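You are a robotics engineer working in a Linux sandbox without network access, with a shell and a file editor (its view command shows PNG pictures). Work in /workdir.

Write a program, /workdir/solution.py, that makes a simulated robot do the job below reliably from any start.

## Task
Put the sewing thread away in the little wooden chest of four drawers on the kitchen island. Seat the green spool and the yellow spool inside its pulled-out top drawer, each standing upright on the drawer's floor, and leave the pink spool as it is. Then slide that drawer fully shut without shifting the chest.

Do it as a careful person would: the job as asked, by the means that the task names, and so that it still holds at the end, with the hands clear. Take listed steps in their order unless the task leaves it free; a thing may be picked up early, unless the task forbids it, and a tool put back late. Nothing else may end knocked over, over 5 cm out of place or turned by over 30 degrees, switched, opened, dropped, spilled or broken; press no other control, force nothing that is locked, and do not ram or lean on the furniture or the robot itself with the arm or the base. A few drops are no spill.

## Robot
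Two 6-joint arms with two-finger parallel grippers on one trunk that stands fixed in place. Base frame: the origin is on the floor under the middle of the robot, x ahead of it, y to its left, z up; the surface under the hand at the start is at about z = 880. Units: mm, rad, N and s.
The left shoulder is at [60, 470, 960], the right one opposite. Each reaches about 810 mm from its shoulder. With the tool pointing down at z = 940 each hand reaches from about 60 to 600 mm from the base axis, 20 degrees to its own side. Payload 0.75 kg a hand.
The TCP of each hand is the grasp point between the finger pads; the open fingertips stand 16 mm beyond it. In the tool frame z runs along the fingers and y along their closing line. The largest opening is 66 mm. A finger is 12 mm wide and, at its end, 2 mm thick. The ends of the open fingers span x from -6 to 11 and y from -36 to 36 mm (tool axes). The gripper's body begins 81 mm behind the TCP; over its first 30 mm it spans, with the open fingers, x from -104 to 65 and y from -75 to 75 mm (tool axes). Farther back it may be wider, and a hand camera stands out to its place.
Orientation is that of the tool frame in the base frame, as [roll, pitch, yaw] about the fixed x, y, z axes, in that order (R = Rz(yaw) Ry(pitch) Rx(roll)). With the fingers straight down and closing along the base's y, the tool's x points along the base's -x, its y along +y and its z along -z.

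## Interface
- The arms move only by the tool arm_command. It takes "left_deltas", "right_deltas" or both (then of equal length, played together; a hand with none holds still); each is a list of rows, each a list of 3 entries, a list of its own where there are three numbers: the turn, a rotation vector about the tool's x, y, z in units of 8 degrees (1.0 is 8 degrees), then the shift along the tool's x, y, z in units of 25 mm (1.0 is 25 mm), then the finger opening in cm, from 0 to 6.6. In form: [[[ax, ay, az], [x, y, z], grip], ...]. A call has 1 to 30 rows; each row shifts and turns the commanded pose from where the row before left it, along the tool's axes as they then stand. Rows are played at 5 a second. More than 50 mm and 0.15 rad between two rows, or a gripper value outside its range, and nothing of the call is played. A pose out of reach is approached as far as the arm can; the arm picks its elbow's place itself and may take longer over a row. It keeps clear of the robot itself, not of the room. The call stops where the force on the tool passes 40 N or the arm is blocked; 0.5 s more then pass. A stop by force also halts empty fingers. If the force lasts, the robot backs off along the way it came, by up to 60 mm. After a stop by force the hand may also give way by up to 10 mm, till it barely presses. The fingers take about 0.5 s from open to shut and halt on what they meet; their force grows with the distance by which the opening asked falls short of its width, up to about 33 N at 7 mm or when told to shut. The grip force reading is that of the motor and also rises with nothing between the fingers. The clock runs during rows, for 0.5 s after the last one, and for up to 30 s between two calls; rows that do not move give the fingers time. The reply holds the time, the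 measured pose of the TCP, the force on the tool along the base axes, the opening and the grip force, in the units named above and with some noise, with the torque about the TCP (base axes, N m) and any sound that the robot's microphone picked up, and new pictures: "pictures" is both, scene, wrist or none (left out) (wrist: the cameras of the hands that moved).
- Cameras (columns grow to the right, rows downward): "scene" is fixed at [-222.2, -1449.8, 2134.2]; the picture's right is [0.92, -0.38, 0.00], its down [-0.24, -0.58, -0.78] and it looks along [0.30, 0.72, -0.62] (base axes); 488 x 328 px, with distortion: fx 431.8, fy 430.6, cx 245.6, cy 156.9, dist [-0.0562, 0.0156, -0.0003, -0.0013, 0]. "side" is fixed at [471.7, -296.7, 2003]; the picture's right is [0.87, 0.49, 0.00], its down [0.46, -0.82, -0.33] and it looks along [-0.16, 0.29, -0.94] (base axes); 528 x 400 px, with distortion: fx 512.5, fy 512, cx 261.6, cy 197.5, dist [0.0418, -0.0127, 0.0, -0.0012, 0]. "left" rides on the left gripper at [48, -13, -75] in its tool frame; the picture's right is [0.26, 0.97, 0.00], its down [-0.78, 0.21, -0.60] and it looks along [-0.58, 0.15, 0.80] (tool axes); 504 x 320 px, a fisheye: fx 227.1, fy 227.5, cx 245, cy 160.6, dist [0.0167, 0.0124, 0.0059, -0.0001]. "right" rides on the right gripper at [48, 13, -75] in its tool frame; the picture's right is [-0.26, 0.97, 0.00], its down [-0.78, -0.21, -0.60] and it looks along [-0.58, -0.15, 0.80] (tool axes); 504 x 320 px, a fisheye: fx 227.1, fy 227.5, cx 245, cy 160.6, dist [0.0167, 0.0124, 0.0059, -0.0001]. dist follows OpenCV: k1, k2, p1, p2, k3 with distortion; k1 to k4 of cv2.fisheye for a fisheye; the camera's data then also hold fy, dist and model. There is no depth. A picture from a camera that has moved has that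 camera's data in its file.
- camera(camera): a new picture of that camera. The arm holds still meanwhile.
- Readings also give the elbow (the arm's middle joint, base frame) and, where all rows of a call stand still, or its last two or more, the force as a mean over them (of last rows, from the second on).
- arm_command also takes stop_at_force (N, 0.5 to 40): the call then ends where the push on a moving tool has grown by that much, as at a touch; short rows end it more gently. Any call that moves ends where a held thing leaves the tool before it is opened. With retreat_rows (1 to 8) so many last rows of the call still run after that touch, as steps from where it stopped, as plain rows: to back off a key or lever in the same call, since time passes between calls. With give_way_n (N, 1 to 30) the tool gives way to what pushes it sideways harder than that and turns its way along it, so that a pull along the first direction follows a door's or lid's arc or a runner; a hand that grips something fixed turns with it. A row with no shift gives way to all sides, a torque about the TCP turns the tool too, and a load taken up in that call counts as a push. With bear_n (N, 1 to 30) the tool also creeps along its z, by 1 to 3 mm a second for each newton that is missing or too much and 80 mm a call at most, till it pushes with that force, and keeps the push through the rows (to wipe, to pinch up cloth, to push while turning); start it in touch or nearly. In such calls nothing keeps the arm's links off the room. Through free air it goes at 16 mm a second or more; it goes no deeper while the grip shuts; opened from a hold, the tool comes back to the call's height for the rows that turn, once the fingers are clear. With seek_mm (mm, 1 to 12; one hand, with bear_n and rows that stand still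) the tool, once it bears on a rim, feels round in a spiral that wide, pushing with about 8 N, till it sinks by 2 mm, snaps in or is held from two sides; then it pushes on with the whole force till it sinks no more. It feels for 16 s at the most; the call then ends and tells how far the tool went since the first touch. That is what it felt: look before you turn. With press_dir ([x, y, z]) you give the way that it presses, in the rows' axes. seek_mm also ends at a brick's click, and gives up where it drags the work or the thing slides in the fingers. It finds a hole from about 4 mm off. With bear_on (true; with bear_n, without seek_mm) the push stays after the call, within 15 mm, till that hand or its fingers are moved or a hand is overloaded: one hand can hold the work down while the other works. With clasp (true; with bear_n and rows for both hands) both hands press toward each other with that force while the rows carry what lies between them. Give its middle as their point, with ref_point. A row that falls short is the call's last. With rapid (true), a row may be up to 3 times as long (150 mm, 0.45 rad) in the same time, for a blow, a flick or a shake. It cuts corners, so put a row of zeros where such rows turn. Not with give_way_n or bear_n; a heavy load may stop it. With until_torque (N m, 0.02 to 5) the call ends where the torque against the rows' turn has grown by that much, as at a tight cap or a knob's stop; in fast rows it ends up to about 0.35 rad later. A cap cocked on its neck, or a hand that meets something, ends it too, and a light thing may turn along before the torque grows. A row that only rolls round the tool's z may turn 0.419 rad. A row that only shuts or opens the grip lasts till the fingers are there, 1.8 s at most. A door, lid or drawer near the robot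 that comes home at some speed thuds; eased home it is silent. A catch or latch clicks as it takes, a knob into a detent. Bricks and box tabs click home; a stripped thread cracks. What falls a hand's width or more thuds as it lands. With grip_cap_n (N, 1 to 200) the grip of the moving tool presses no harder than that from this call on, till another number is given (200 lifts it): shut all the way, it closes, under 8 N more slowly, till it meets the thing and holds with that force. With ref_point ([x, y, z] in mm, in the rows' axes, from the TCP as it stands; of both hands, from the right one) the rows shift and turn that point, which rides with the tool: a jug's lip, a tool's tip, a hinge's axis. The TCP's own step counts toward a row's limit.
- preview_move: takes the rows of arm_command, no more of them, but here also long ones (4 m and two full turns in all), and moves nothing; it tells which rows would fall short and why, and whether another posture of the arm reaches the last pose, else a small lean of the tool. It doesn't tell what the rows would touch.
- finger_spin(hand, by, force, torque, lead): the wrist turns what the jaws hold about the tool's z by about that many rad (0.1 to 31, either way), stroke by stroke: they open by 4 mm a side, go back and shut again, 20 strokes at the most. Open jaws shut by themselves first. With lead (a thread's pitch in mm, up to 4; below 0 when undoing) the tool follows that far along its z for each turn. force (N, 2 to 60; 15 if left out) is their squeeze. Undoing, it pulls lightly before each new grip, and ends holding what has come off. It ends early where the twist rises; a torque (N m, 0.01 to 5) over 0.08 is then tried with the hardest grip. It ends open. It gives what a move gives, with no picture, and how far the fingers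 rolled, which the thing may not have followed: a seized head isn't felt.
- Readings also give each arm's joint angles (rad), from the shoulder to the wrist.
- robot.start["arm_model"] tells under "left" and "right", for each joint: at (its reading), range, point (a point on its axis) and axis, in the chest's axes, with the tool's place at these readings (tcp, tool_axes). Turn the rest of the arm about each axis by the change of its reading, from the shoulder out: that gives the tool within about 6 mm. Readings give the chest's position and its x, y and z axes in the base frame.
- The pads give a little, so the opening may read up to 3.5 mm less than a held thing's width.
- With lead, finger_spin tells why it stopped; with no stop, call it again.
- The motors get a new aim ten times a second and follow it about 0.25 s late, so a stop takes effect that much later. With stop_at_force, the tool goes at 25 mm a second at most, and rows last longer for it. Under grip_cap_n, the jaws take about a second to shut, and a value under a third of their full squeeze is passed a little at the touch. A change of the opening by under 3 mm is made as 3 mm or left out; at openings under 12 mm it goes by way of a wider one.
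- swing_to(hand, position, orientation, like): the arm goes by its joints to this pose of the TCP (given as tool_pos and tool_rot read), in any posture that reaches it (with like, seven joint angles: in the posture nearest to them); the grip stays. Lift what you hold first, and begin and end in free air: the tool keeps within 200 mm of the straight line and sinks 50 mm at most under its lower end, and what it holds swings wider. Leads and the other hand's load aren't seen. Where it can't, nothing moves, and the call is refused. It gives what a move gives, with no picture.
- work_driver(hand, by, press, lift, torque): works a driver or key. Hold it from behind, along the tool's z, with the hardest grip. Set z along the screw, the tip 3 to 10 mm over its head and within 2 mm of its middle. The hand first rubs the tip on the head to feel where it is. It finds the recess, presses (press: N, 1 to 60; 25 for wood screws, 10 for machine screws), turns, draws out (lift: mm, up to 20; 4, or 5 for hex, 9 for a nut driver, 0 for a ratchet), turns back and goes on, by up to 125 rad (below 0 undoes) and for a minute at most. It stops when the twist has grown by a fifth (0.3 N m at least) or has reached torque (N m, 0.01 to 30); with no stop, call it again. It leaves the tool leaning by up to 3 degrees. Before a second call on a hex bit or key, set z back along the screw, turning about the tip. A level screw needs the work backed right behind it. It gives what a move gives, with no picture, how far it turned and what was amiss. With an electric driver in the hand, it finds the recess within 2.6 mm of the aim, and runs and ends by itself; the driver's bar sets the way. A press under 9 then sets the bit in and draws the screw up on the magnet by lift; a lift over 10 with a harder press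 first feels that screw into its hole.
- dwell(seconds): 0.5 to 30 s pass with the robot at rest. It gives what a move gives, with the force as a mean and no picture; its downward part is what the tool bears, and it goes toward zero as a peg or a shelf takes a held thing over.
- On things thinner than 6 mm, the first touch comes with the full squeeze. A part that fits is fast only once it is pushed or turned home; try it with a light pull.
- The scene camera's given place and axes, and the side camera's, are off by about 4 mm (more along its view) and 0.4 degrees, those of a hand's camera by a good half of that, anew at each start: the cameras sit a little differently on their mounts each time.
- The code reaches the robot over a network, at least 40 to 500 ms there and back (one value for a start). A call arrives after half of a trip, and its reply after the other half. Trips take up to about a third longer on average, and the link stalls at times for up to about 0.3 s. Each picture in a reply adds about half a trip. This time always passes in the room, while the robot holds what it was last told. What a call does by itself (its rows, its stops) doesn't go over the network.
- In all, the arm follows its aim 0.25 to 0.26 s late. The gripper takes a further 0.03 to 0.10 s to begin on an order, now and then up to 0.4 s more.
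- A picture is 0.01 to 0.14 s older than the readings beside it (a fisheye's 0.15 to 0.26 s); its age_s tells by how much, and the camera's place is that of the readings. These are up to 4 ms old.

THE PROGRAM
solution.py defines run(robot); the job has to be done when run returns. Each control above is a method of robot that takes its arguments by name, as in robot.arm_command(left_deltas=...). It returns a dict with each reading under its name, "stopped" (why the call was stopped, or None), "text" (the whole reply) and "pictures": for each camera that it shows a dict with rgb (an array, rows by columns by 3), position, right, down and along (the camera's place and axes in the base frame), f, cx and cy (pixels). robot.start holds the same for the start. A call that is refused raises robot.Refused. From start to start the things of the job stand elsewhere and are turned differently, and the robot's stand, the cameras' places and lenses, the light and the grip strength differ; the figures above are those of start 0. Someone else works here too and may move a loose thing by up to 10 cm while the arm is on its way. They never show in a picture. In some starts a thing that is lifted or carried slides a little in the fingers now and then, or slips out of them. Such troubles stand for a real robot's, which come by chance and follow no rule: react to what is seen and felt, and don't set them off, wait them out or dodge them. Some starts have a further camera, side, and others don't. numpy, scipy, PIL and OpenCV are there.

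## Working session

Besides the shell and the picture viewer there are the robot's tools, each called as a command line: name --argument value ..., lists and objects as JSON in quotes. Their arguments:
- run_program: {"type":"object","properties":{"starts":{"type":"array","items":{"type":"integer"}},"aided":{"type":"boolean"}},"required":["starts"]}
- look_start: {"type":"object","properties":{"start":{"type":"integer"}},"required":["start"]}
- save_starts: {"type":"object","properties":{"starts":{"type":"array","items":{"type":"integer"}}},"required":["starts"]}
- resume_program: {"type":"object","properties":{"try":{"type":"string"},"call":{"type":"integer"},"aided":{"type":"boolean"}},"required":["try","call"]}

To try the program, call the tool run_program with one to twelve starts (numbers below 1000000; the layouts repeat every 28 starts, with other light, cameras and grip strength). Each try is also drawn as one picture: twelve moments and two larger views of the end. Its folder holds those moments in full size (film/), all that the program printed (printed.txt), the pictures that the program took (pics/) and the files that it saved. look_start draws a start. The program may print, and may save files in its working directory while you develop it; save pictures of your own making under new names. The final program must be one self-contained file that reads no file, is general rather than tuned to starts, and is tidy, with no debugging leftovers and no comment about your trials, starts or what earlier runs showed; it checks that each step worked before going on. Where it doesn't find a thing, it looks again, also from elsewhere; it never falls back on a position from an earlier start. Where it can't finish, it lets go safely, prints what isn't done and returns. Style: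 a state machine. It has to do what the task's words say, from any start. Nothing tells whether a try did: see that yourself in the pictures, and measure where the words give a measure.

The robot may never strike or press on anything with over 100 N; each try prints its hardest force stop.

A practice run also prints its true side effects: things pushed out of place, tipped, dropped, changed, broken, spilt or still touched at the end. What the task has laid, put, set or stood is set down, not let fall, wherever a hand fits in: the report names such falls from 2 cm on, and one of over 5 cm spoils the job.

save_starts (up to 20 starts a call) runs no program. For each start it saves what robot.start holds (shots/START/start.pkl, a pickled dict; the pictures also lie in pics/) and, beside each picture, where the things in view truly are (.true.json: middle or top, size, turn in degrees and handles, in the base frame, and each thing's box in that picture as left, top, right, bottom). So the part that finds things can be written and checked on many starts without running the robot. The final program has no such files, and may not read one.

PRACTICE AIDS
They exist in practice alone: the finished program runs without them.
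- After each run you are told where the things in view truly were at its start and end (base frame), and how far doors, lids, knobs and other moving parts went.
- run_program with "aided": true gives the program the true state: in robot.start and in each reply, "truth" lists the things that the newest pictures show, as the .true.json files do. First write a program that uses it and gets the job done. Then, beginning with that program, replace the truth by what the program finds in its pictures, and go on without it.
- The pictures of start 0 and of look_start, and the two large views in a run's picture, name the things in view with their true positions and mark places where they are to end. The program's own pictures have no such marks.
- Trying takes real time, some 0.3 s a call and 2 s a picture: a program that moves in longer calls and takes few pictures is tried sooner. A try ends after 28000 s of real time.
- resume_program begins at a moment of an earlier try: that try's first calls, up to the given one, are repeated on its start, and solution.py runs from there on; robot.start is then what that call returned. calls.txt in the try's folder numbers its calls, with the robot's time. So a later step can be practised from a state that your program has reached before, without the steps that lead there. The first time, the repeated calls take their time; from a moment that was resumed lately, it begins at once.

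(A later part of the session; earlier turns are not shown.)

run_program --starts '[11]'

```text
start 11: the program ran to its end; ended at 315 s after 274 calls; force stops 0; side effects: none; picture: runs/007_start11/film.png
truly, at the start (base frame, mm): thread spool middle [331.0, -281.0, 901.0], turned 100.0 degrees; thread drawer top [381.0, 50.0, 959.0], turned -90.0 degrees; thread spool middle [387.0, 235.0, 901.0], turned 30.0 degrees; thread drawer middle [357.0, 50.0, 976.0], slid to 112.0 (shut 0.0, open 112.0); thread spool middle [421.0, 58.0, 981.0], turned -180.0 degrees; buttons drawer middle [469.0, -50.0, 976.0], slid to 0.0 (shut 0.0, open 112.0); pegs drawer middle [469.0, 50.0, 911.0], slid to 0.0 (shut 0.0, open 112.0); coins drawer middle [469.0, -50.0, 911.0], slid to 0.0 (shut 0.0, open 112.0); little sewing chest middle [500.0, 0.0, 953.0], turned -90.0 degrees; ice dish middle [400.0, 400.0, 898.0], turned 90.0 degrees; seasoning top drawer middle [388.0, 220.0, 729.0], slid to 0.0 (shut 0.0, open 276.0); tableware top drawer middle [390.0, -220.0, 748.0], slid to 0.0 (shut 0.0, open 276.0); mandarin half middle [680.0, 188.0, 902.0], turned 90.0 degrees; yuzu half middle [680.0, 132.0, 902.0], turned 90.0 degrees; small plate middle [680.0, 160.0, 891.0], turned 90.0 degrees; pickling cucumber middle [671.0, 299.0, 903.0], turned 90.0 degrees
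truly, at the end (base frame, mm): thread spool middle [331.0, -281.0, 901.0], turned 100.0 degrees; thread drawer top [381.0, 50.0, 959.0], turned -90.0 degrees; thread spool middle [387.0, 235.0, 901.0], turned 30.0 degrees; thread drawer middle [357.0, 50.0, 976.0], slid to 112.0 (shut 0.0, open 112.0); thread spool middle [421.0, 58.0, 981.0], turned -180.0 degrees; buttons drawer middle [469.0, -50.0, 976.0], slid to 0.0 (shut 0.0, open 112.0); button middle [493.0, -50.0, 962.0], turned -180.0 degrees; little sewing chest middle [500.0, 0.0, 953.0], turned -90.0 degrees; pegs drawer middle [469.0, 50.0, 911.0], slid to 0.0 (shut 0.0, open 112.0); coins drawer middle [469.0, -50.0, 911.0], slid to 0.0 (shut 0.0, open 112.0); ice dish middle [400.0, 400.0, 898.0], turned 90.0 degrees; white radish piece middle [400.0, 550.0, 930.0], turned 90.0 degrees; vacuum pump middle [388.0, 700.0, 1039.0], slid to -0.0 (shut 0.0, open 34.0); yuzu half middle [680.0, 132.0, 902.0], turned 90.0 degrees; seasoning top drawer middle [388.0, 220.0, 729.0], slid to 0.0 (shut 0.0, open 276.0); vacuum keeper lid middle [402.0, 700.0, 975.0], turned to -0.0 degrees (shut 0.0, open 100.0)
truly, parts that move: thread drawer slides from 0 (shut) to 112 (open) mm: 112 at the start, 112 to 112 on the way, 112 at the end; buttons drawer slides from 0 (shut) to 112 (open) mm: 0 at the start, 0 to 0 on the way, 0 at the end; pegs drawer slides from 0 (shut) to 112 (open) mm: 0 at the start, 0 to 0 on the way, 0 at the end; coins drawer slides from 0 (shut) to 112 (open) mm: 0 at the start, 0 to 0 on the way, 0 at the end; seasoning top drawer slides from 0 (shut) to 276 (open) mm: 0 at the start, 0 to 0 on the way, 0 at the end; tableware top drawer slides from 0 (shut) to 276 (open) mm: 0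 at the start, 0 to 0 on the way, 0 at the end; vacuum pump slides from 0 (shut) to 34 (open) mm: -0 at the start, -0 to -0 on the way, -0 at the end; vacuum keeper lid turns from 0 (shut) to 100 (open) degrees: -0 at the start, -0 to -0 on the way, -0 at the end
222.02406822754
79.84590871003718
43.41652438436665
```

```bash
cd /workdir && ls . src dev runs && wc -l src/*.py && cat src/a_geom.py src/b_arm.py src/c_chest.py
```

```text
.:
build.py
dev
mont.py
pics
runs
shots
solution.py
src
start0
truth.py
v

dev:
base.py
chestfit.py
ex1.py
ex2.py
ex3.py
exp1.py
exp2.py
hook.py
layouts.py
lib.py
t1.py
t10.py
t11.py
t12.py
t13.py
t14.py
t15.py
t16.py
t17.py
t18.py
t19.py
t2.py
t3.py
t4.py
t5.py
t6.py
t7.py
t8.py
t9.py
zoom.py

runs:
003_start1
004_start6
005_start11
005_start12
005_start14
005_start19
005_start25
005_start26
006_start11
007_start11

src:
a_geom.py
b_arm.py
c_chest.py
d_view.py
e_world.py
f_spool.py
g_plan.py
h_rig.py
   77 src/a_geom.py
   61 src/b_arm.py
   95 src/c_chest.py
  165 src/d_view.py
   98 src/e_world.py
  120 src/f_spool.py
  211 src/g_plan.py
   78 src/h_rig.py
  905 total
"""Seat the green and the yellow spool in the chest's open drawer, then slide the drawer shut.

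The hand cameras do all the measuring. A model of the chest's edges is fitted to each picture,
which tells where the hand truly is; a filter learns the arms' joint offsets from that. Unless a
name says otherwise, places are in the chest's frame: its origin is on the table under the middle
of the chest's front, x points into the chest, y to the left and z up. Units are mm, rad and N.
"""
from dataclasses import dataclass
from itertools import product

import cv2
import numpy as np
from scipy.ndimage import map_coordinates
from scipy.spatial.transform import Rotation

# ------------------------------------------------------------------------------------ geometry

UP = np.array([0.0, 0.0, 1.0])


def turn(vector):
    return Rotation.from_rotvec(vector).as_matrix()


def turn_vector(matrix):
    return Rotation.from_matrix(matrix).as_rotvec()


def rot_y(angle):
    c, s = np.cos(angle), np.sin(angle)
    return np.array([[c, 0, s], [0, 1, 0], [-s, 0, c]])


def rot_z(angle):
    c, s = np.cos(angle), np.sin(angle)
    return np.array([[c, -s, 0], [s, c, 0], [0, 0, 1]])


def pose(rotation, position):
    matrix = np.eye(4)
    matrix[:3, :3], matrix[:3, 3] = rotation, position
    return matrix


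def inverse(frame):
    return pose(frame[:3, :3].T, -frame[:3, :3].T @ frame[:3, 3])


def apply(frame, points):
    return np.asarray(points, float) @ frame[:3, :3].T + frame[:3, 3]


def shifted(frame, offset):
    return pose(frame[:3, :3], frame[:3, 3] + offset)


def nudged(frame, step):
    """The frame turned about its own origin by step[:3] and shifted by step[3:6]."""
    return pose(turn(step[:3]) @ frame[:3, :3], frame[:3, 3] + step[3:6])


def difference(frame, reference):
    """The step that nudges the reference onto the frame."""
    return np.r_[turn_vector(frame[:3, :3] @ reference[:3, :3].T), frame[:3, 3] - reference[:3, 3]]


def length(vectors):
    return np.linalg.norm(vectors, axis=-1)


def unit(vectors):
    return vectors / (length(vectors)[..., None] + 1e-12)


def leaning(heading, tilt):
    """Tool axes with the fingers tilted from straight down toward a heading (both in degrees)."""
    return rot_z(np.radians(heading)) @ rot_y(np.pi - np.radians(tilt))
# ------------------------------------------------------------------------- the arms and the hands

HANDS = ("left", "right")
SHOULDERS = {"left": np.array([60.0, 470.0, 960.0]), "right": np.array([60.0, -470.0, 960.0])}
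UPPER_ARM, FOREARM, WRIST_TO_TCP, ELBOW_KINK = 305.85, 300.0, 200.0, 0.196
FULL_STRETCH = 598.0
JOINT_RANGES = np.array([[-2.9, -1.6, 0.2, -2.9, 0.25, -2.9], [2.9, 1.15, 2.6, 2.9, 2.08, 2.9]])
FULLY_OPEN = 66.0

# Cross-sections of a finger: z, least and most x, inner and outer y from the jaw's face.
FINGER = np.array([[16.2, 0, 9, 0, 2.5], [0, -6, 12, 0, 9.5], [-21, -13.5, 16.5, 2, 18],
                   [-53, -25, 34, 4, 28], [-81, -20, 34, 5, 30]])
# Rail, camera, camera bracket and wrist, as the opposite corners of boxes in the tool frame.
HAND_BODY = np.array([[[-25, -75, -108], [27, 75, -81]], [[25, -35, -100], [65, 35, -72]],
                      [[-106, -25, -148], [-25, 25, -103]], [[-40, -40, -240], [40, 40, -108]]])
BODY_MARGIN = 6.0


def forward_kinematics(hand, joints):
    """The tool's pose in the base frame."""
    axes = rot_z(joints[0])
    wrist = SHOULDERS[hand] + UPPER_ARM * (axes @ rot_y(joints[1] + ELBOW_KINK))[:, 2]
    axes = axes @ rot_y(joints[1] + joints[2])
    wrist = wrist + FOREARM * axes[:, 2]
    axes = axes @ rot_z(joints[3]) @ rot_y(joints[4]) @ rot_z(joints[5])
    return pose(axes, wrist + WRIST_TO_TCP * axes[:, 2])


def inverse_kinematics(hand, tool):
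    """The joint angles, elbow up, for a tool pose in the base frame, or as near to it as can be."""
    wrist = tool[:3, 3] - WRIST_TO_TCP * tool[:3, 2] - SHOULDERS[hand]
    span = min(length(wrist), UPPER_ARM + FOREARM - 1)
    waist, slope = np.arctan2(wrist[1], wrist[0]), np.arctan2(length(wrist[:2]), wrist[2])
    upper = slope - np.arccos((UPPER_ARM**2 + span**2 - FOREARM**2) / (2 * UPPER_ARM * span))
    fore = slope + np.arccos((FOREARM**2 + span**2 - UPPER_ARM**2) / (2 * FOREARM * span))
    rest = (rot_z(waist) @ rot_y(fore)).T @ tool[:3, :3]
    return np.array([waist, upper - ELBOW_KINK, fore - upper + ELBOW_KINK,
                     np.arctan2(rest[1, 2], rest[0, 2]), np.arccos(np.clip(rest[2, 2], -1, 1)),
                     np.arctan2(rest[2, 1], -rest[2, 0])])


def finger_outline(opening, spacing=5.0):
    """The corners of both fingers' cross-sections, as [finger, section, corner, xyz]."""
    z = np.linspace(FINGER[0, 0], FINGER[-1, 0], int((FINGER[0, 0] - FINGER[-1, 0]) / spacing) + 1)
    x0, x1, y0, y1 = (np.interp(-z, -FINGER[:, 0], FINGER[:, i]) for i in range(1, 5))
    corners = np.stack([np.c_[x, y + opening / 2, z] for x in (x0, x1) for y in (y0, y1)], 1)
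    return np.stack([corners, corners * [1, -1, 1]])


def body_points(spacing=22.0):
    """Points on the surface of the hand's body, with a margin for what lies between them."""
    points = []
    for low, high in HAND_BODY:
        counts = np.ceil((high - low) / spacing).astype(int) + 1
        grid = np.array(list(product(*(np.linspace(0, 1, n) for n in counts))))
        grid = grid[np.isin(grid[:, :2], (0, 1)).any(1) | (grid[:, 2] == 1)]
        points.append(low - BODY_MARGIN + grid * (high - low + 2 * BODY_MARGIN))
    return np.concatenate(points)


BODY_POINTS = body_points()
# ------------------------------------------------------------------------------ the chest's shape

CHEST_DEPTH, CHEST_HALF_WIDTH, CHEST_HEIGHT = 160.5, 105.7, 145.7
TOP_BOARD, SIDE_BOARD, FRONT_BOARD = 6.5, 8.3, 7.8
DRAWER_Y, DRAWER_PITCH, DRAWER_LENGTH, FULL_SLIDE = 50.0, 65.1, 145.0, 112.0
DRAWER_INSIDE, DRAWER_OUTSIDE, DRAWER_FLOOR, DRAWER_WALL_Z = 41.1, 44.2, 79.5, (75.8, 126.2)
FRONT_HALF_WIDTH, FRONT_Z = 48.1, (72.0, 135.9)
LABEL_HALF_WIDTH, LABEL_Z, KNOB_Z = 27.8, (114.9, 128.2), 98.0
TABLE_SHADE, NO_SHADE = 0.66, -1.0


@dataclass
class Box:
    low: np.ndarray
    high: np.ndarray
    shades: tuple  # how bright its front, its sides and its top look
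    slides: bool
    edged: bool


def chest_boxes(slide):
    """The chest's parts, with the thread drawer pulled out by the given length."""
    boxes = []

    def add(x, y, z, shades=(NO_SHADE,) * 3, slides=False, edged=True):
        corners = np.sort(np.array([x, y, z], float), 1).T - [slide * slides, 0, 0]
        boxes.append(Box(*corners, shades, slides, edged and shades[0] != NO_SHADE))

    def about(middle, half):
        return middle - half, middle + half

    depth, inner, ceiling = (0, CHEST_DEPTH), CHEST_HALF_WIDTH - SIDE_BOARD, CHEST_HEIGHT - TOP_BOARD
    add(depth, about(0, CHEST_HALF_WIDTH), (ceiling, CHEST_HEIGHT), (0.25, 0.33, 0.62))
    add((1, CHEST_DEPTH), (-inner, inner), (0, FRONT_Z[0]), (0.15,) * 3, edged=False)
    add((1, CHEST_DEPTH), (-inner, 3), (FRONT_Z[0], ceiling), (0.15,) * 3, edged=False)
    for side in (-1, 1):
        add(depth, (side * inner, side * CHEST_HALF_WIDTH), (0, ceiling), (0.25, 0.33, 0.33))
        add((0, DRAWER_LENGTH), DRAWER_Y + side * np.array([DRAWER_INSIDE, DRAWER_OUTSIDE]),
            DRAWER_WALL_Z, (0.5, 0.55, 0.8), True)
    inside = about(DRAWER_Y, DRAWER_INSIDE)
    add((0, DRAWER_LENGTH), inside, (DRAWER_WALL_Z[0], DRAWER_FLOOR), (0.5, 0.5, 0.7), True, False)
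    add((DRAWER_LENGTH - 3, DRAWER_LENGTH), inside, DRAWER_WALL_Z, (0.2,) * 3, True, False)
    for y, drop in product((DRAWER_Y, -DRAWER_Y), (0, DRAWER_PITCH)):
        slides, face = y > 0 and drop == 0, -FRONT_BOARD
        add((face, 0), about(y, FRONT_HALF_WIDTH), np.subtract(FRONT_Z, drop), (0.3, 0.35, 0.52), slides)
        add((face - 0.2, face), about(y, LABEL_HALF_WIDTH), np.subtract(LABEL_Z, drop), (0.62,) * 3, slides)
        add((face - 22, face - 10), about(y, 10), about(KNOB_Z - drop, 10), slides=slides)
        add((face - 10, face), about(y, 5), about(KNOB_Z - drop, 5), slides=slides)
    return boxes


def cast_rays(boxes, origin, directions):
    """For each ray: how far it goes, and the shade and the number of the face that it meets."""
    low, high = np.array([b.low for b in boxes]), np.array([b.high for b in boxes])
    steps = 1 / np.where(np.abs(directions) < 1e-9, 1e-9, directions)[:, None, :]
    first, second = (low - origin) * steps, (high - origin) * steps
    entries = np.minimum(first, second)
    entry, leave = entries.max(2), np.maximum(first, second).min(2)
    distances = np.where((entry < leave) & (entry > 0), entry, np.inf)
    rays, nearest = np.arange(len(directions)), distances.argmin(1)
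    axis, distance = entries[rays, nearest].argmax(1), distances[rays, nearest]
    met, shades = np.isfinite(distance), np.array([b.shades for b in boxes])[nearest, axis]
    return distance, np.where(met, shades, TABLE_SHADE), np.where(met, 3 * nearest + axis, -1)


@dataclass
class Edges:
    points: np.ndarray
    tangents: np.ndarray
    to_bright: np.ndarray
    slides: np.ndarray


def visible_edges(slide, eye, spacing=4.0):
    """Points along those edges of the chest that show as a step of brightness from the eye."""
    boxes, samples = chest_boxes(slide), []
    for box, axis in product((b for b in boxes if b.edged), range(3)):
        size, across = box.high - box.low, [(axis + 1) % 3, (axis + 2) % 3]
        count = int(size[axis] / spacing)
        for corner in product(*((0, 1) if size[i] > 1 else (0,) for i in across)):
            shares = np.zeros((count, 3))
            shares[:, axis], shares[:, across] = (np.arange(count) + 0.5) / max(count, 1), corner
            samples.append(np.c_[box.low + shares * size, np.tile([axis, box.slides], (count, 1))])
    samples = np.concatenate(samples)
    points, tangents = samples[:, :3], np.eye(3)[samples[:, 3].astype(int)]
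    distance, sight = length(points - eye), unit(points - eye)
    aside = unit(np.cross(sight, tangents))
    (far_a, shade_a, face_a), (far_b, shade_b, face_b) = (
        cast_rays(boxes, eye, unit(sight + side * aside)) for side in (0.003, -0.003))
    contrast = np.log(np.abs(shade_a / shade_b))
    keep = ((np.minimum(far_a, far_b) > distance - 5) & (face_a != face_b)
            & (np.minimum(np.abs(far_a - distance), np.abs(far_b - distance)) < 5)
            & (np.minimum(shade_a, shade_b) > 0) & (np.abs(contrast) > 0.2)
            & (np.abs((sight * tangents).sum(1)) < 0.97))
    return Edges(points[keep], tangents[keep], (aside * np.sign(contrast)[:, None])[keep], samples[keep, 4])
```

```bash
cd /workdir && cat src/d_view.py src/e_world.py
```

```text
# -------------------------------------------------------------------------- pictures and edge fits

FIELD_OF_VIEW = 1.17
# Sharp edges of a finger that its camera sees: two ends, and the way to the bright side.
FINGER_EDGES = np.array([[[9.28, 4.01, 13.54], [16.6, 18.02, -21.4], [1, 0, 0.5]],
                         [[-1.65, 0.02, 13.2], [-18.2, 4.47, -33.58], [-1, 0, 0]],
                         [[2.02, -0.27, 16.17], [7.03, -0.22, 16.29], [0, 0, 1]]])


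def blank(mask, pixels):
    cv2.fillConvexPoly(mask, cv2.convexHull(np.round(pixels).reshape(-1, 2).astype(np.int32)), 0)


def shrunk(mask, margin):
    return cv2.erode(mask, np.ones((2 * margin + 1,) * 2, np.uint8), borderType=cv2.BORDER_CONSTANT, borderValue=0)


class View:
    """A picture from a hand's fisheye camera; `camera` is that camera's pose once it is known."""

    def __init__(self, picture, mount, opening, held=None):
        self.focal = np.array([picture["f"], picture["fy"]])
        self.centre = np.array([picture["cx"], picture["cy"]])
        self.distortion = np.r_[np.asarray(picture["dist"])[::-1], 1]
        self.rgb = picture["rgb"].astype(np.float32)
        self.brightness = cv2.GaussianBlur(self.rgb @ np.float32([0.25, 0.35, 0.4]), (0, 0), 0.6) + 20
        self.mount, self.opening, self.camera = mount, opening, None
        self.free = np.zeros(self.brightness.shape, np.uint8)
        cv2.circle(self.free, tuple(self.centre.astype(int).tolist()), int(self.focal[0] * FIELD_OF_VIEW), 1, -1)
        for finger in self.project(mount, finger_outline(opening, 12.0)):
            for pair in zip(finger, finger[1:]):
                blank(self.free, np.concatenate(pair))
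        self.backdrop = shrunk(self.free, 5)
        if held is not None:
            blank(self.backdrop, self.project(mount, apply(held, 1.2 * SPOOL_RINGS)))

    def pixels(self, local):
        radius = length(local[..., :2]) + 1e-9
        angle = np.arctan2(radius, local[..., 2])
        scale = angle * np.polyval(self.distortion, angle**2) / radius
        return local[..., :2] * scale[..., None] * self.focal + self.centre

    def project(self, camera, points):
        return self.pixels((points - camera[:3, 3]) @ camera[:3, :3])

    def rays(self, pixels):
        flat = (pixels - self.centre) / self.focal
        angle = length(flat)
        for _ in range(5):
            angle = length(flat) / np.polyval(self.distortion, angle**2)
        local = np.concatenate([unit(flat) * np.sin(angle)[..., None], np.cos(angle)[..., None]], -1)
        return local @ self.camera[:3, :3].T

    def edge_pixels(self, camera, edges):
        """Where edges lie in the picture, their directions and their normals to the bright side."""
        pixels = self.project(camera, edges.points)
        along = unit(self.project(camera, edges.points + 0.5 * edges.tangents) - pixels)
        normals = along[:, ::-1] * [-1, 1]
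        bright = self.project(camera, edges.points + 0.5 * edges.to_bright) - pixels
        return pixels, along, normals * np.sign((normals * bright).sum(1))[:, None]

    def nearest_steps(self, pixels, along, normals, radius):
        """How far along each normal the likeliest rise in brightness lies, and its height."""
        offsets = np.arange(-radius - 1, radius + 1.01, 0.5)
        probes = pixels[:, None] + normals[:, None] * offsets[:, None] + np.multiply.outer([-1, 0, 1], along)[:, :, None]
        profiles = map_coordinates(self.brightness, [probes[..., 1], probes[..., 0]], order=1, mode="nearest").mean(0)
        rises = (profiles[:, 2:] - profiles[:, :-2]) / profiles.mean(1, keepdims=True)
        before, here, after, offsets = rises[:, :-2], rises[:, 1:-1], rises[:, 2:], offsets[2:-2]
        peaks = (here >= after) & (here > before) & (here > 0.025)
        merits = peaks * np.minimum(here, 0.15) * np.exp(-((offsets / radius) ** 2))
        best = np.arange(len(pixels)), merits.argmax(1)
        bend = np.minimum(before[best] - 2 * here[best] + after[best], -1e-6)
        refined = offsets[best[1]] + 0.25 * np.clip((before[best] - after[best]) / bend, -1, 1)
        return refined, here[best] * peaks[best]


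def look_up(image, pixels):
    index = np.round(pixels).astype(int)
    return image[..., index[..., 1].clip(0, image.shape[-2] - 1), index[..., 0].clip(0, image.shape[-1] - 1)]


@dataclass
class Fit:
    camera: np.ndarray
    slide: float
    information: np.ndarray  # on the camera's turn and shift and on the slide, per square pixel
    matched: int
    expected: int

    @property
    def merit(self):
        return self.matched - 0.4 * self.expected

    @property
    def sound(self):
        return self.matched >= 30 and self.matched >= 0.45 * self.expected


def fit_edges(view, edges_from, free, start, guess, covariance, radii):
    """Move a camera pose and the drawer's slide from the start until the edges lie on the picture's.

    Start and guess are (camera, slide); the guess holds the fit as firmly as its covariance says.
    """
    (camera, slide), stiffness = start, np.linalg.inv(covariance)
    for radius in radii:
        edges = edges_from(slide, camera[:3, 3])
        pixels, along, normals = view.edge_pixels(camera, edges)
        shown = look_up(free, pixels) > 0
        if shown.sum() < 15:
            return Fit(*guess, np.zeros((7, 7)), 0, 0)
        offsets, heights = view.nearest_steps(pixels[shown], along[shown], normals[shown], radius)
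        slopes = [((view.project(nudged(camera, step), edges.points) - pixels) * normals).sum(1) / step.sum()
                  for step in np.diag([1e-4] * 3 + [1e-2] * 3)]
        slopes = np.stack(slopes + [slopes[3] * edges.slides], 1)[shown]
        pull, step = stiffness @ np.r_[difference(guess[0], camera), guess[1] - slide], np.zeros(7)
        for _ in range(6):
            misses = offsets - slopes @ step
            weights = np.minimum(heights / 0.1, 1) / (1 + (misses / (0.3 * radius)) ** 2) ** 2
            information = slopes.T @ (slopes * weights[:, None])
            step = np.linalg.solve(information + stiffness, slopes.T @ (weights * offsets) + pull)
        camera, slide = nudged(camera, step), slide + step[6]
    matched = (np.abs(offsets - slopes @ step) < 0.9) & (heights > 0.04)
    return Fit(camera, slide, information, int(matched.sum()), len(matched))


def measure_mount(view):
    """The camera's true pose on its hand, from the edges of the open fingers."""
    parts = []
    for (first, last, to_bright), mirror in product(FINGER_EDGES, ([1, 1, 1], [1, -1, 1])):
        points = np.linspace(first, last, int(length(last - first) / 3) + 3) + [0, view.opening / 2, 0]
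        parts += [np.array([point, unit(last - first), to_bright]) * mirror for point in points]
    edges = Edges(*np.swapaxes(parts, 0, 1), np.zeros(len(parts)))
    guess, covariance = (view.mount, 0.0), np.diag([0.003] * 3 + [2.0] * 4) ** 2
    fit = fit_edges(view, lambda *_: edges, np.ones_like(view.free), guess, guess, covariance, (16, 12, 8, 4, 3, 2))
    return fit.camera if fit.sound else None


def search_chest(view, guesses, covariance, seeds=6):
    """Fit the chest from poor guesses: try many poses about each, then refine the likeliest."""
    smooth, free = cv2.GaussianBlur(np.log(view.brightness), (0, 0), 0.8), view.backdrop
    dx, dy = (cv2.Sobel(smooth, cv2.CV_32F, *order) / 0.48 for order in ((1, 0), (0, 1)))
    angles = np.arange(16)[:, None, None] * np.pi / 8
    evidence = dx * np.cos(angles) + dy * np.sin(angles) - 1.5 * np.abs(dy * np.cos(angles) - dx * np.sin(angles))
    evidence = np.stack([cv2.GaussianBlur(cv2.dilate(layer, np.ones((5, 5), np.uint8)), (0, 0), 2.0)
                         for layer in np.clip(evidence, 0, 1)])
    evidence, random = (evidence - 0.4) * free, np.random.default_rng(0)

    def likeliest(start, spread, count):
        camera, slide = start
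        edges = visible_edges(slide, camera[:3, 3], 8.0)
        normals = view.edge_pixels(camera, edges)[2]
        layers = np.round(np.arctan2(normals[:, 1], normals[:, 0]) * 8 / np.pi).astype(int) % 16
        steps = spread * random.multivariate_normal(np.zeros(7), covariance, count)
        points = edges.points - steps[:, 6, None, None] * np.outer(edges.slides, [1, 0, 0])
        local = (points - (camera[:3, 3] + steps[:, None, 3:6])) @ (turn(steps[:, :3]) @ camera[:3, :3])
        index = np.round(view.pixels(local.astype(np.float32))).astype(int).clip(0, np.array(free.shape[::-1]) - 1)
        scores = evidence[layers, index[..., 1], index[..., 0]].sum(1)
        return [(scores[i], (nudged(camera, steps[i]), slide + steps[i, 6])) for i in np.argsort(-scores)[:seeds]]

    found = [(*best, guess) for guess in guesses for best in likeliest(guess, 1.0, max(600, 5000 // len(guesses)))]
    fits = []
    for _, start, guess in sorted(found, key=lambda entry: -entry[0])[:seeds]:
        start = likeliest(start, 0.35, 1000)[0][1]
        fits.append(fit_edges(view, visible_edges, free, start, guess, covariance, (6, 4, 3, 2, 2)))
    return max(fits, key=lambda fit: fit.merit)
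# ------------------------------------------------------------- where the chest and the hands are

TABLE_Z = 880.0
OFFSET_SPREAD = np.radians([1.5, 1.5, 2.0, 2.5, 3.0, 3.0])
PLAY_SPREAD = np.radians([0.15, 0.2, 0.25, 0.4, 0.4, 0.4])
CHEST_SPREAD = np.array([25.0, 25.0, 4.0, 0.12])
EDGE_NOISE = 3.0
FIT_FREEDOM = np.diag([0.015] * 3 + [4.0] * 3 + [0.5]) ** 2
FIT_FLOOR = np.diag([0.002] * 3 + [0.5] * 3 + [0.3]) ** 2
CHEST_GUESSES = list(product(range(330, 571, 60), range(-180, 181, 60), (-0.3, 0.0, 0.3)))


class Calibration:
    """A Kalman filter of the chest's place and of what each joint's reading is off by.

    Its state is the chest's x, y, z and yaw in the base frame, the drawer's slide, and for each
    arm six steady offsets and six of play, which fade and are renewed as that arm moves.
    """

    STEADY = {"left": slice(5, 11), "right": slice(17, 23)}
    PLAY = {"left": slice(11, 17), "right": slice(23, 29)}

    def __init__(self):
        self.state = np.r_[0, 0, TABLE_Z, 0, FULL_SLIDE, np.zeros(24)]
        self.covariance = np.diag(np.r_[CHEST_SPREAD, 4.0, np.tile(np.r_[OFFSET_SPREAD, PLAY_SPREAD], 2)] ** 2)
        self.chest_found = False

    @property
    def chest(self):
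        return pose(rot_z(self.state[3]), self.state[:3])

    @property
    def slide(self):
        return self.state[4]

    def offsets(self, hand):
        return self.state[self.STEADY[hand]] + self.state[self.PLAY[hand]]

    def tool(self, hand, joints):
        return inverse(self.chest) @ forward_kinematics(hand, joints + self.offsets(hand))

    def joints(self, hand, tool):
        return inverse_kinematics(hand, self.chest @ tool) - self.offsets(hand)

    def arm_moved(self, hand, change):
        kept, play = np.exp(-length(change) / 0.5), self.PLAY[hand]
        self.state[play] *= kept
        self.covariance[play] *= kept
        self.covariance[:, play] *= kept
        self.covariance[play, play] += np.diag((1 - kept**2) * PLAY_SPREAD**2)

    def loosen(self, shift=0.0, slide=0.0):
        """Allow for the chest or its drawer having moved by about that much."""
        self.covariance[:5, :5] += np.diag([shift, shift, 0, shift / 200, slide]) ** 2

    def linearised(self, hand, joints, mount):
        """The expected (camera, slide), how it changes with the state, and its covariance."""
        state, camera = self.state, self.tool(hand, joints) @ mount
        slopes = np.zeros((7, len(state)))
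        for i, step in enumerate(1e-5 * np.eye(len(state))):
            self.state = state + step
            slopes[:6, i] = difference(self.tool(hand, joints) @ mount, camera) / 1e-5
        self.state, slopes[6, 4] = state, 1
        return (camera, self.slide), slopes, slopes @ self.covariance @ slopes.T

    def find_chest(self, view, hand, joints):
        """Search the whole work area in a picture; the best place becomes the state's."""
        lens = forward_kinematics(hand, joints + self.offsets(hand)) @ view.mount
        places = [pose(rot_z(yaw), [x, y, self.state[2]]) for x, y, yaw in CHEST_GUESSES]
        self.state[[0, 1, 3]] = np.mean(CHEST_GUESSES, 0)
        covariance = self.linearised(hand, joints, view.mount)[2] + FIT_FREEDOM
        fit = search_chest(view, [(inverse(place) @ lens, self.slide) for place in places], covariance, 10)
        place = lens @ inverse(fit.camera)
        self.state[[0, 1, 3]] = *place[:2, 3], np.arctan2(place[1, 0], place[0, 0])
        return fit

    def observe(self, view, hand, joints):
        """Fit the chest in a picture, learn from it and give the view its camera's pose.

        Tells whether the chest was recognised.
        """
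        first = None if self.chest_found else self.find_chest(view, hand, joints)
        guess, slopes, covariance = self.linearised(hand, joints, view.mount)
        start, loose = (first.camera, first.slide) if first else guess, covariance + FIT_FREEDOM
        fit = fit_edges(view, visible_edges, view.backdrop, start, guess, loose, (8, 6, 4, 3, 2, 2))
        if fit.expected and fit.matched < 0.7 * fit.expected or np.trace(covariance[:3, :3]) > 0.03**2:
            fit = max(fit, search_chest(view, [guess], loose, 4), key=lambda found: found.merit)
        recognised = fit.sound and (self.chest_found or fit.matched > max(150, 0.6 * fit.expected))
        if recognised:
            surprise = np.r_[difference(fit.camera, guess[0]), fit.slide - guess[1]]
            noise = np.linalg.inv(fit.information / EDGE_NOISE**2 + 1e-6 * np.linalg.inv(loose)) + FIT_FLOOR
            self.covariance *= np.clip(surprise @ np.linalg.solve(covariance + noise, surprise) / 12, 1, 3)
            gain = self.covariance @ slopes.T @ np.linalg.inv(slopes @ self.covariance @ slopes.T + noise)
            self.state = self.state + gain @ surprise
            self.covariance = self.covariance - gain @ slopes @ self.covariance
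            self.chest_found = True
        view.camera, view.slide, view.fit = self.tool(hand, joints) @ view.mount, self.slide, fit
        return recognised
```

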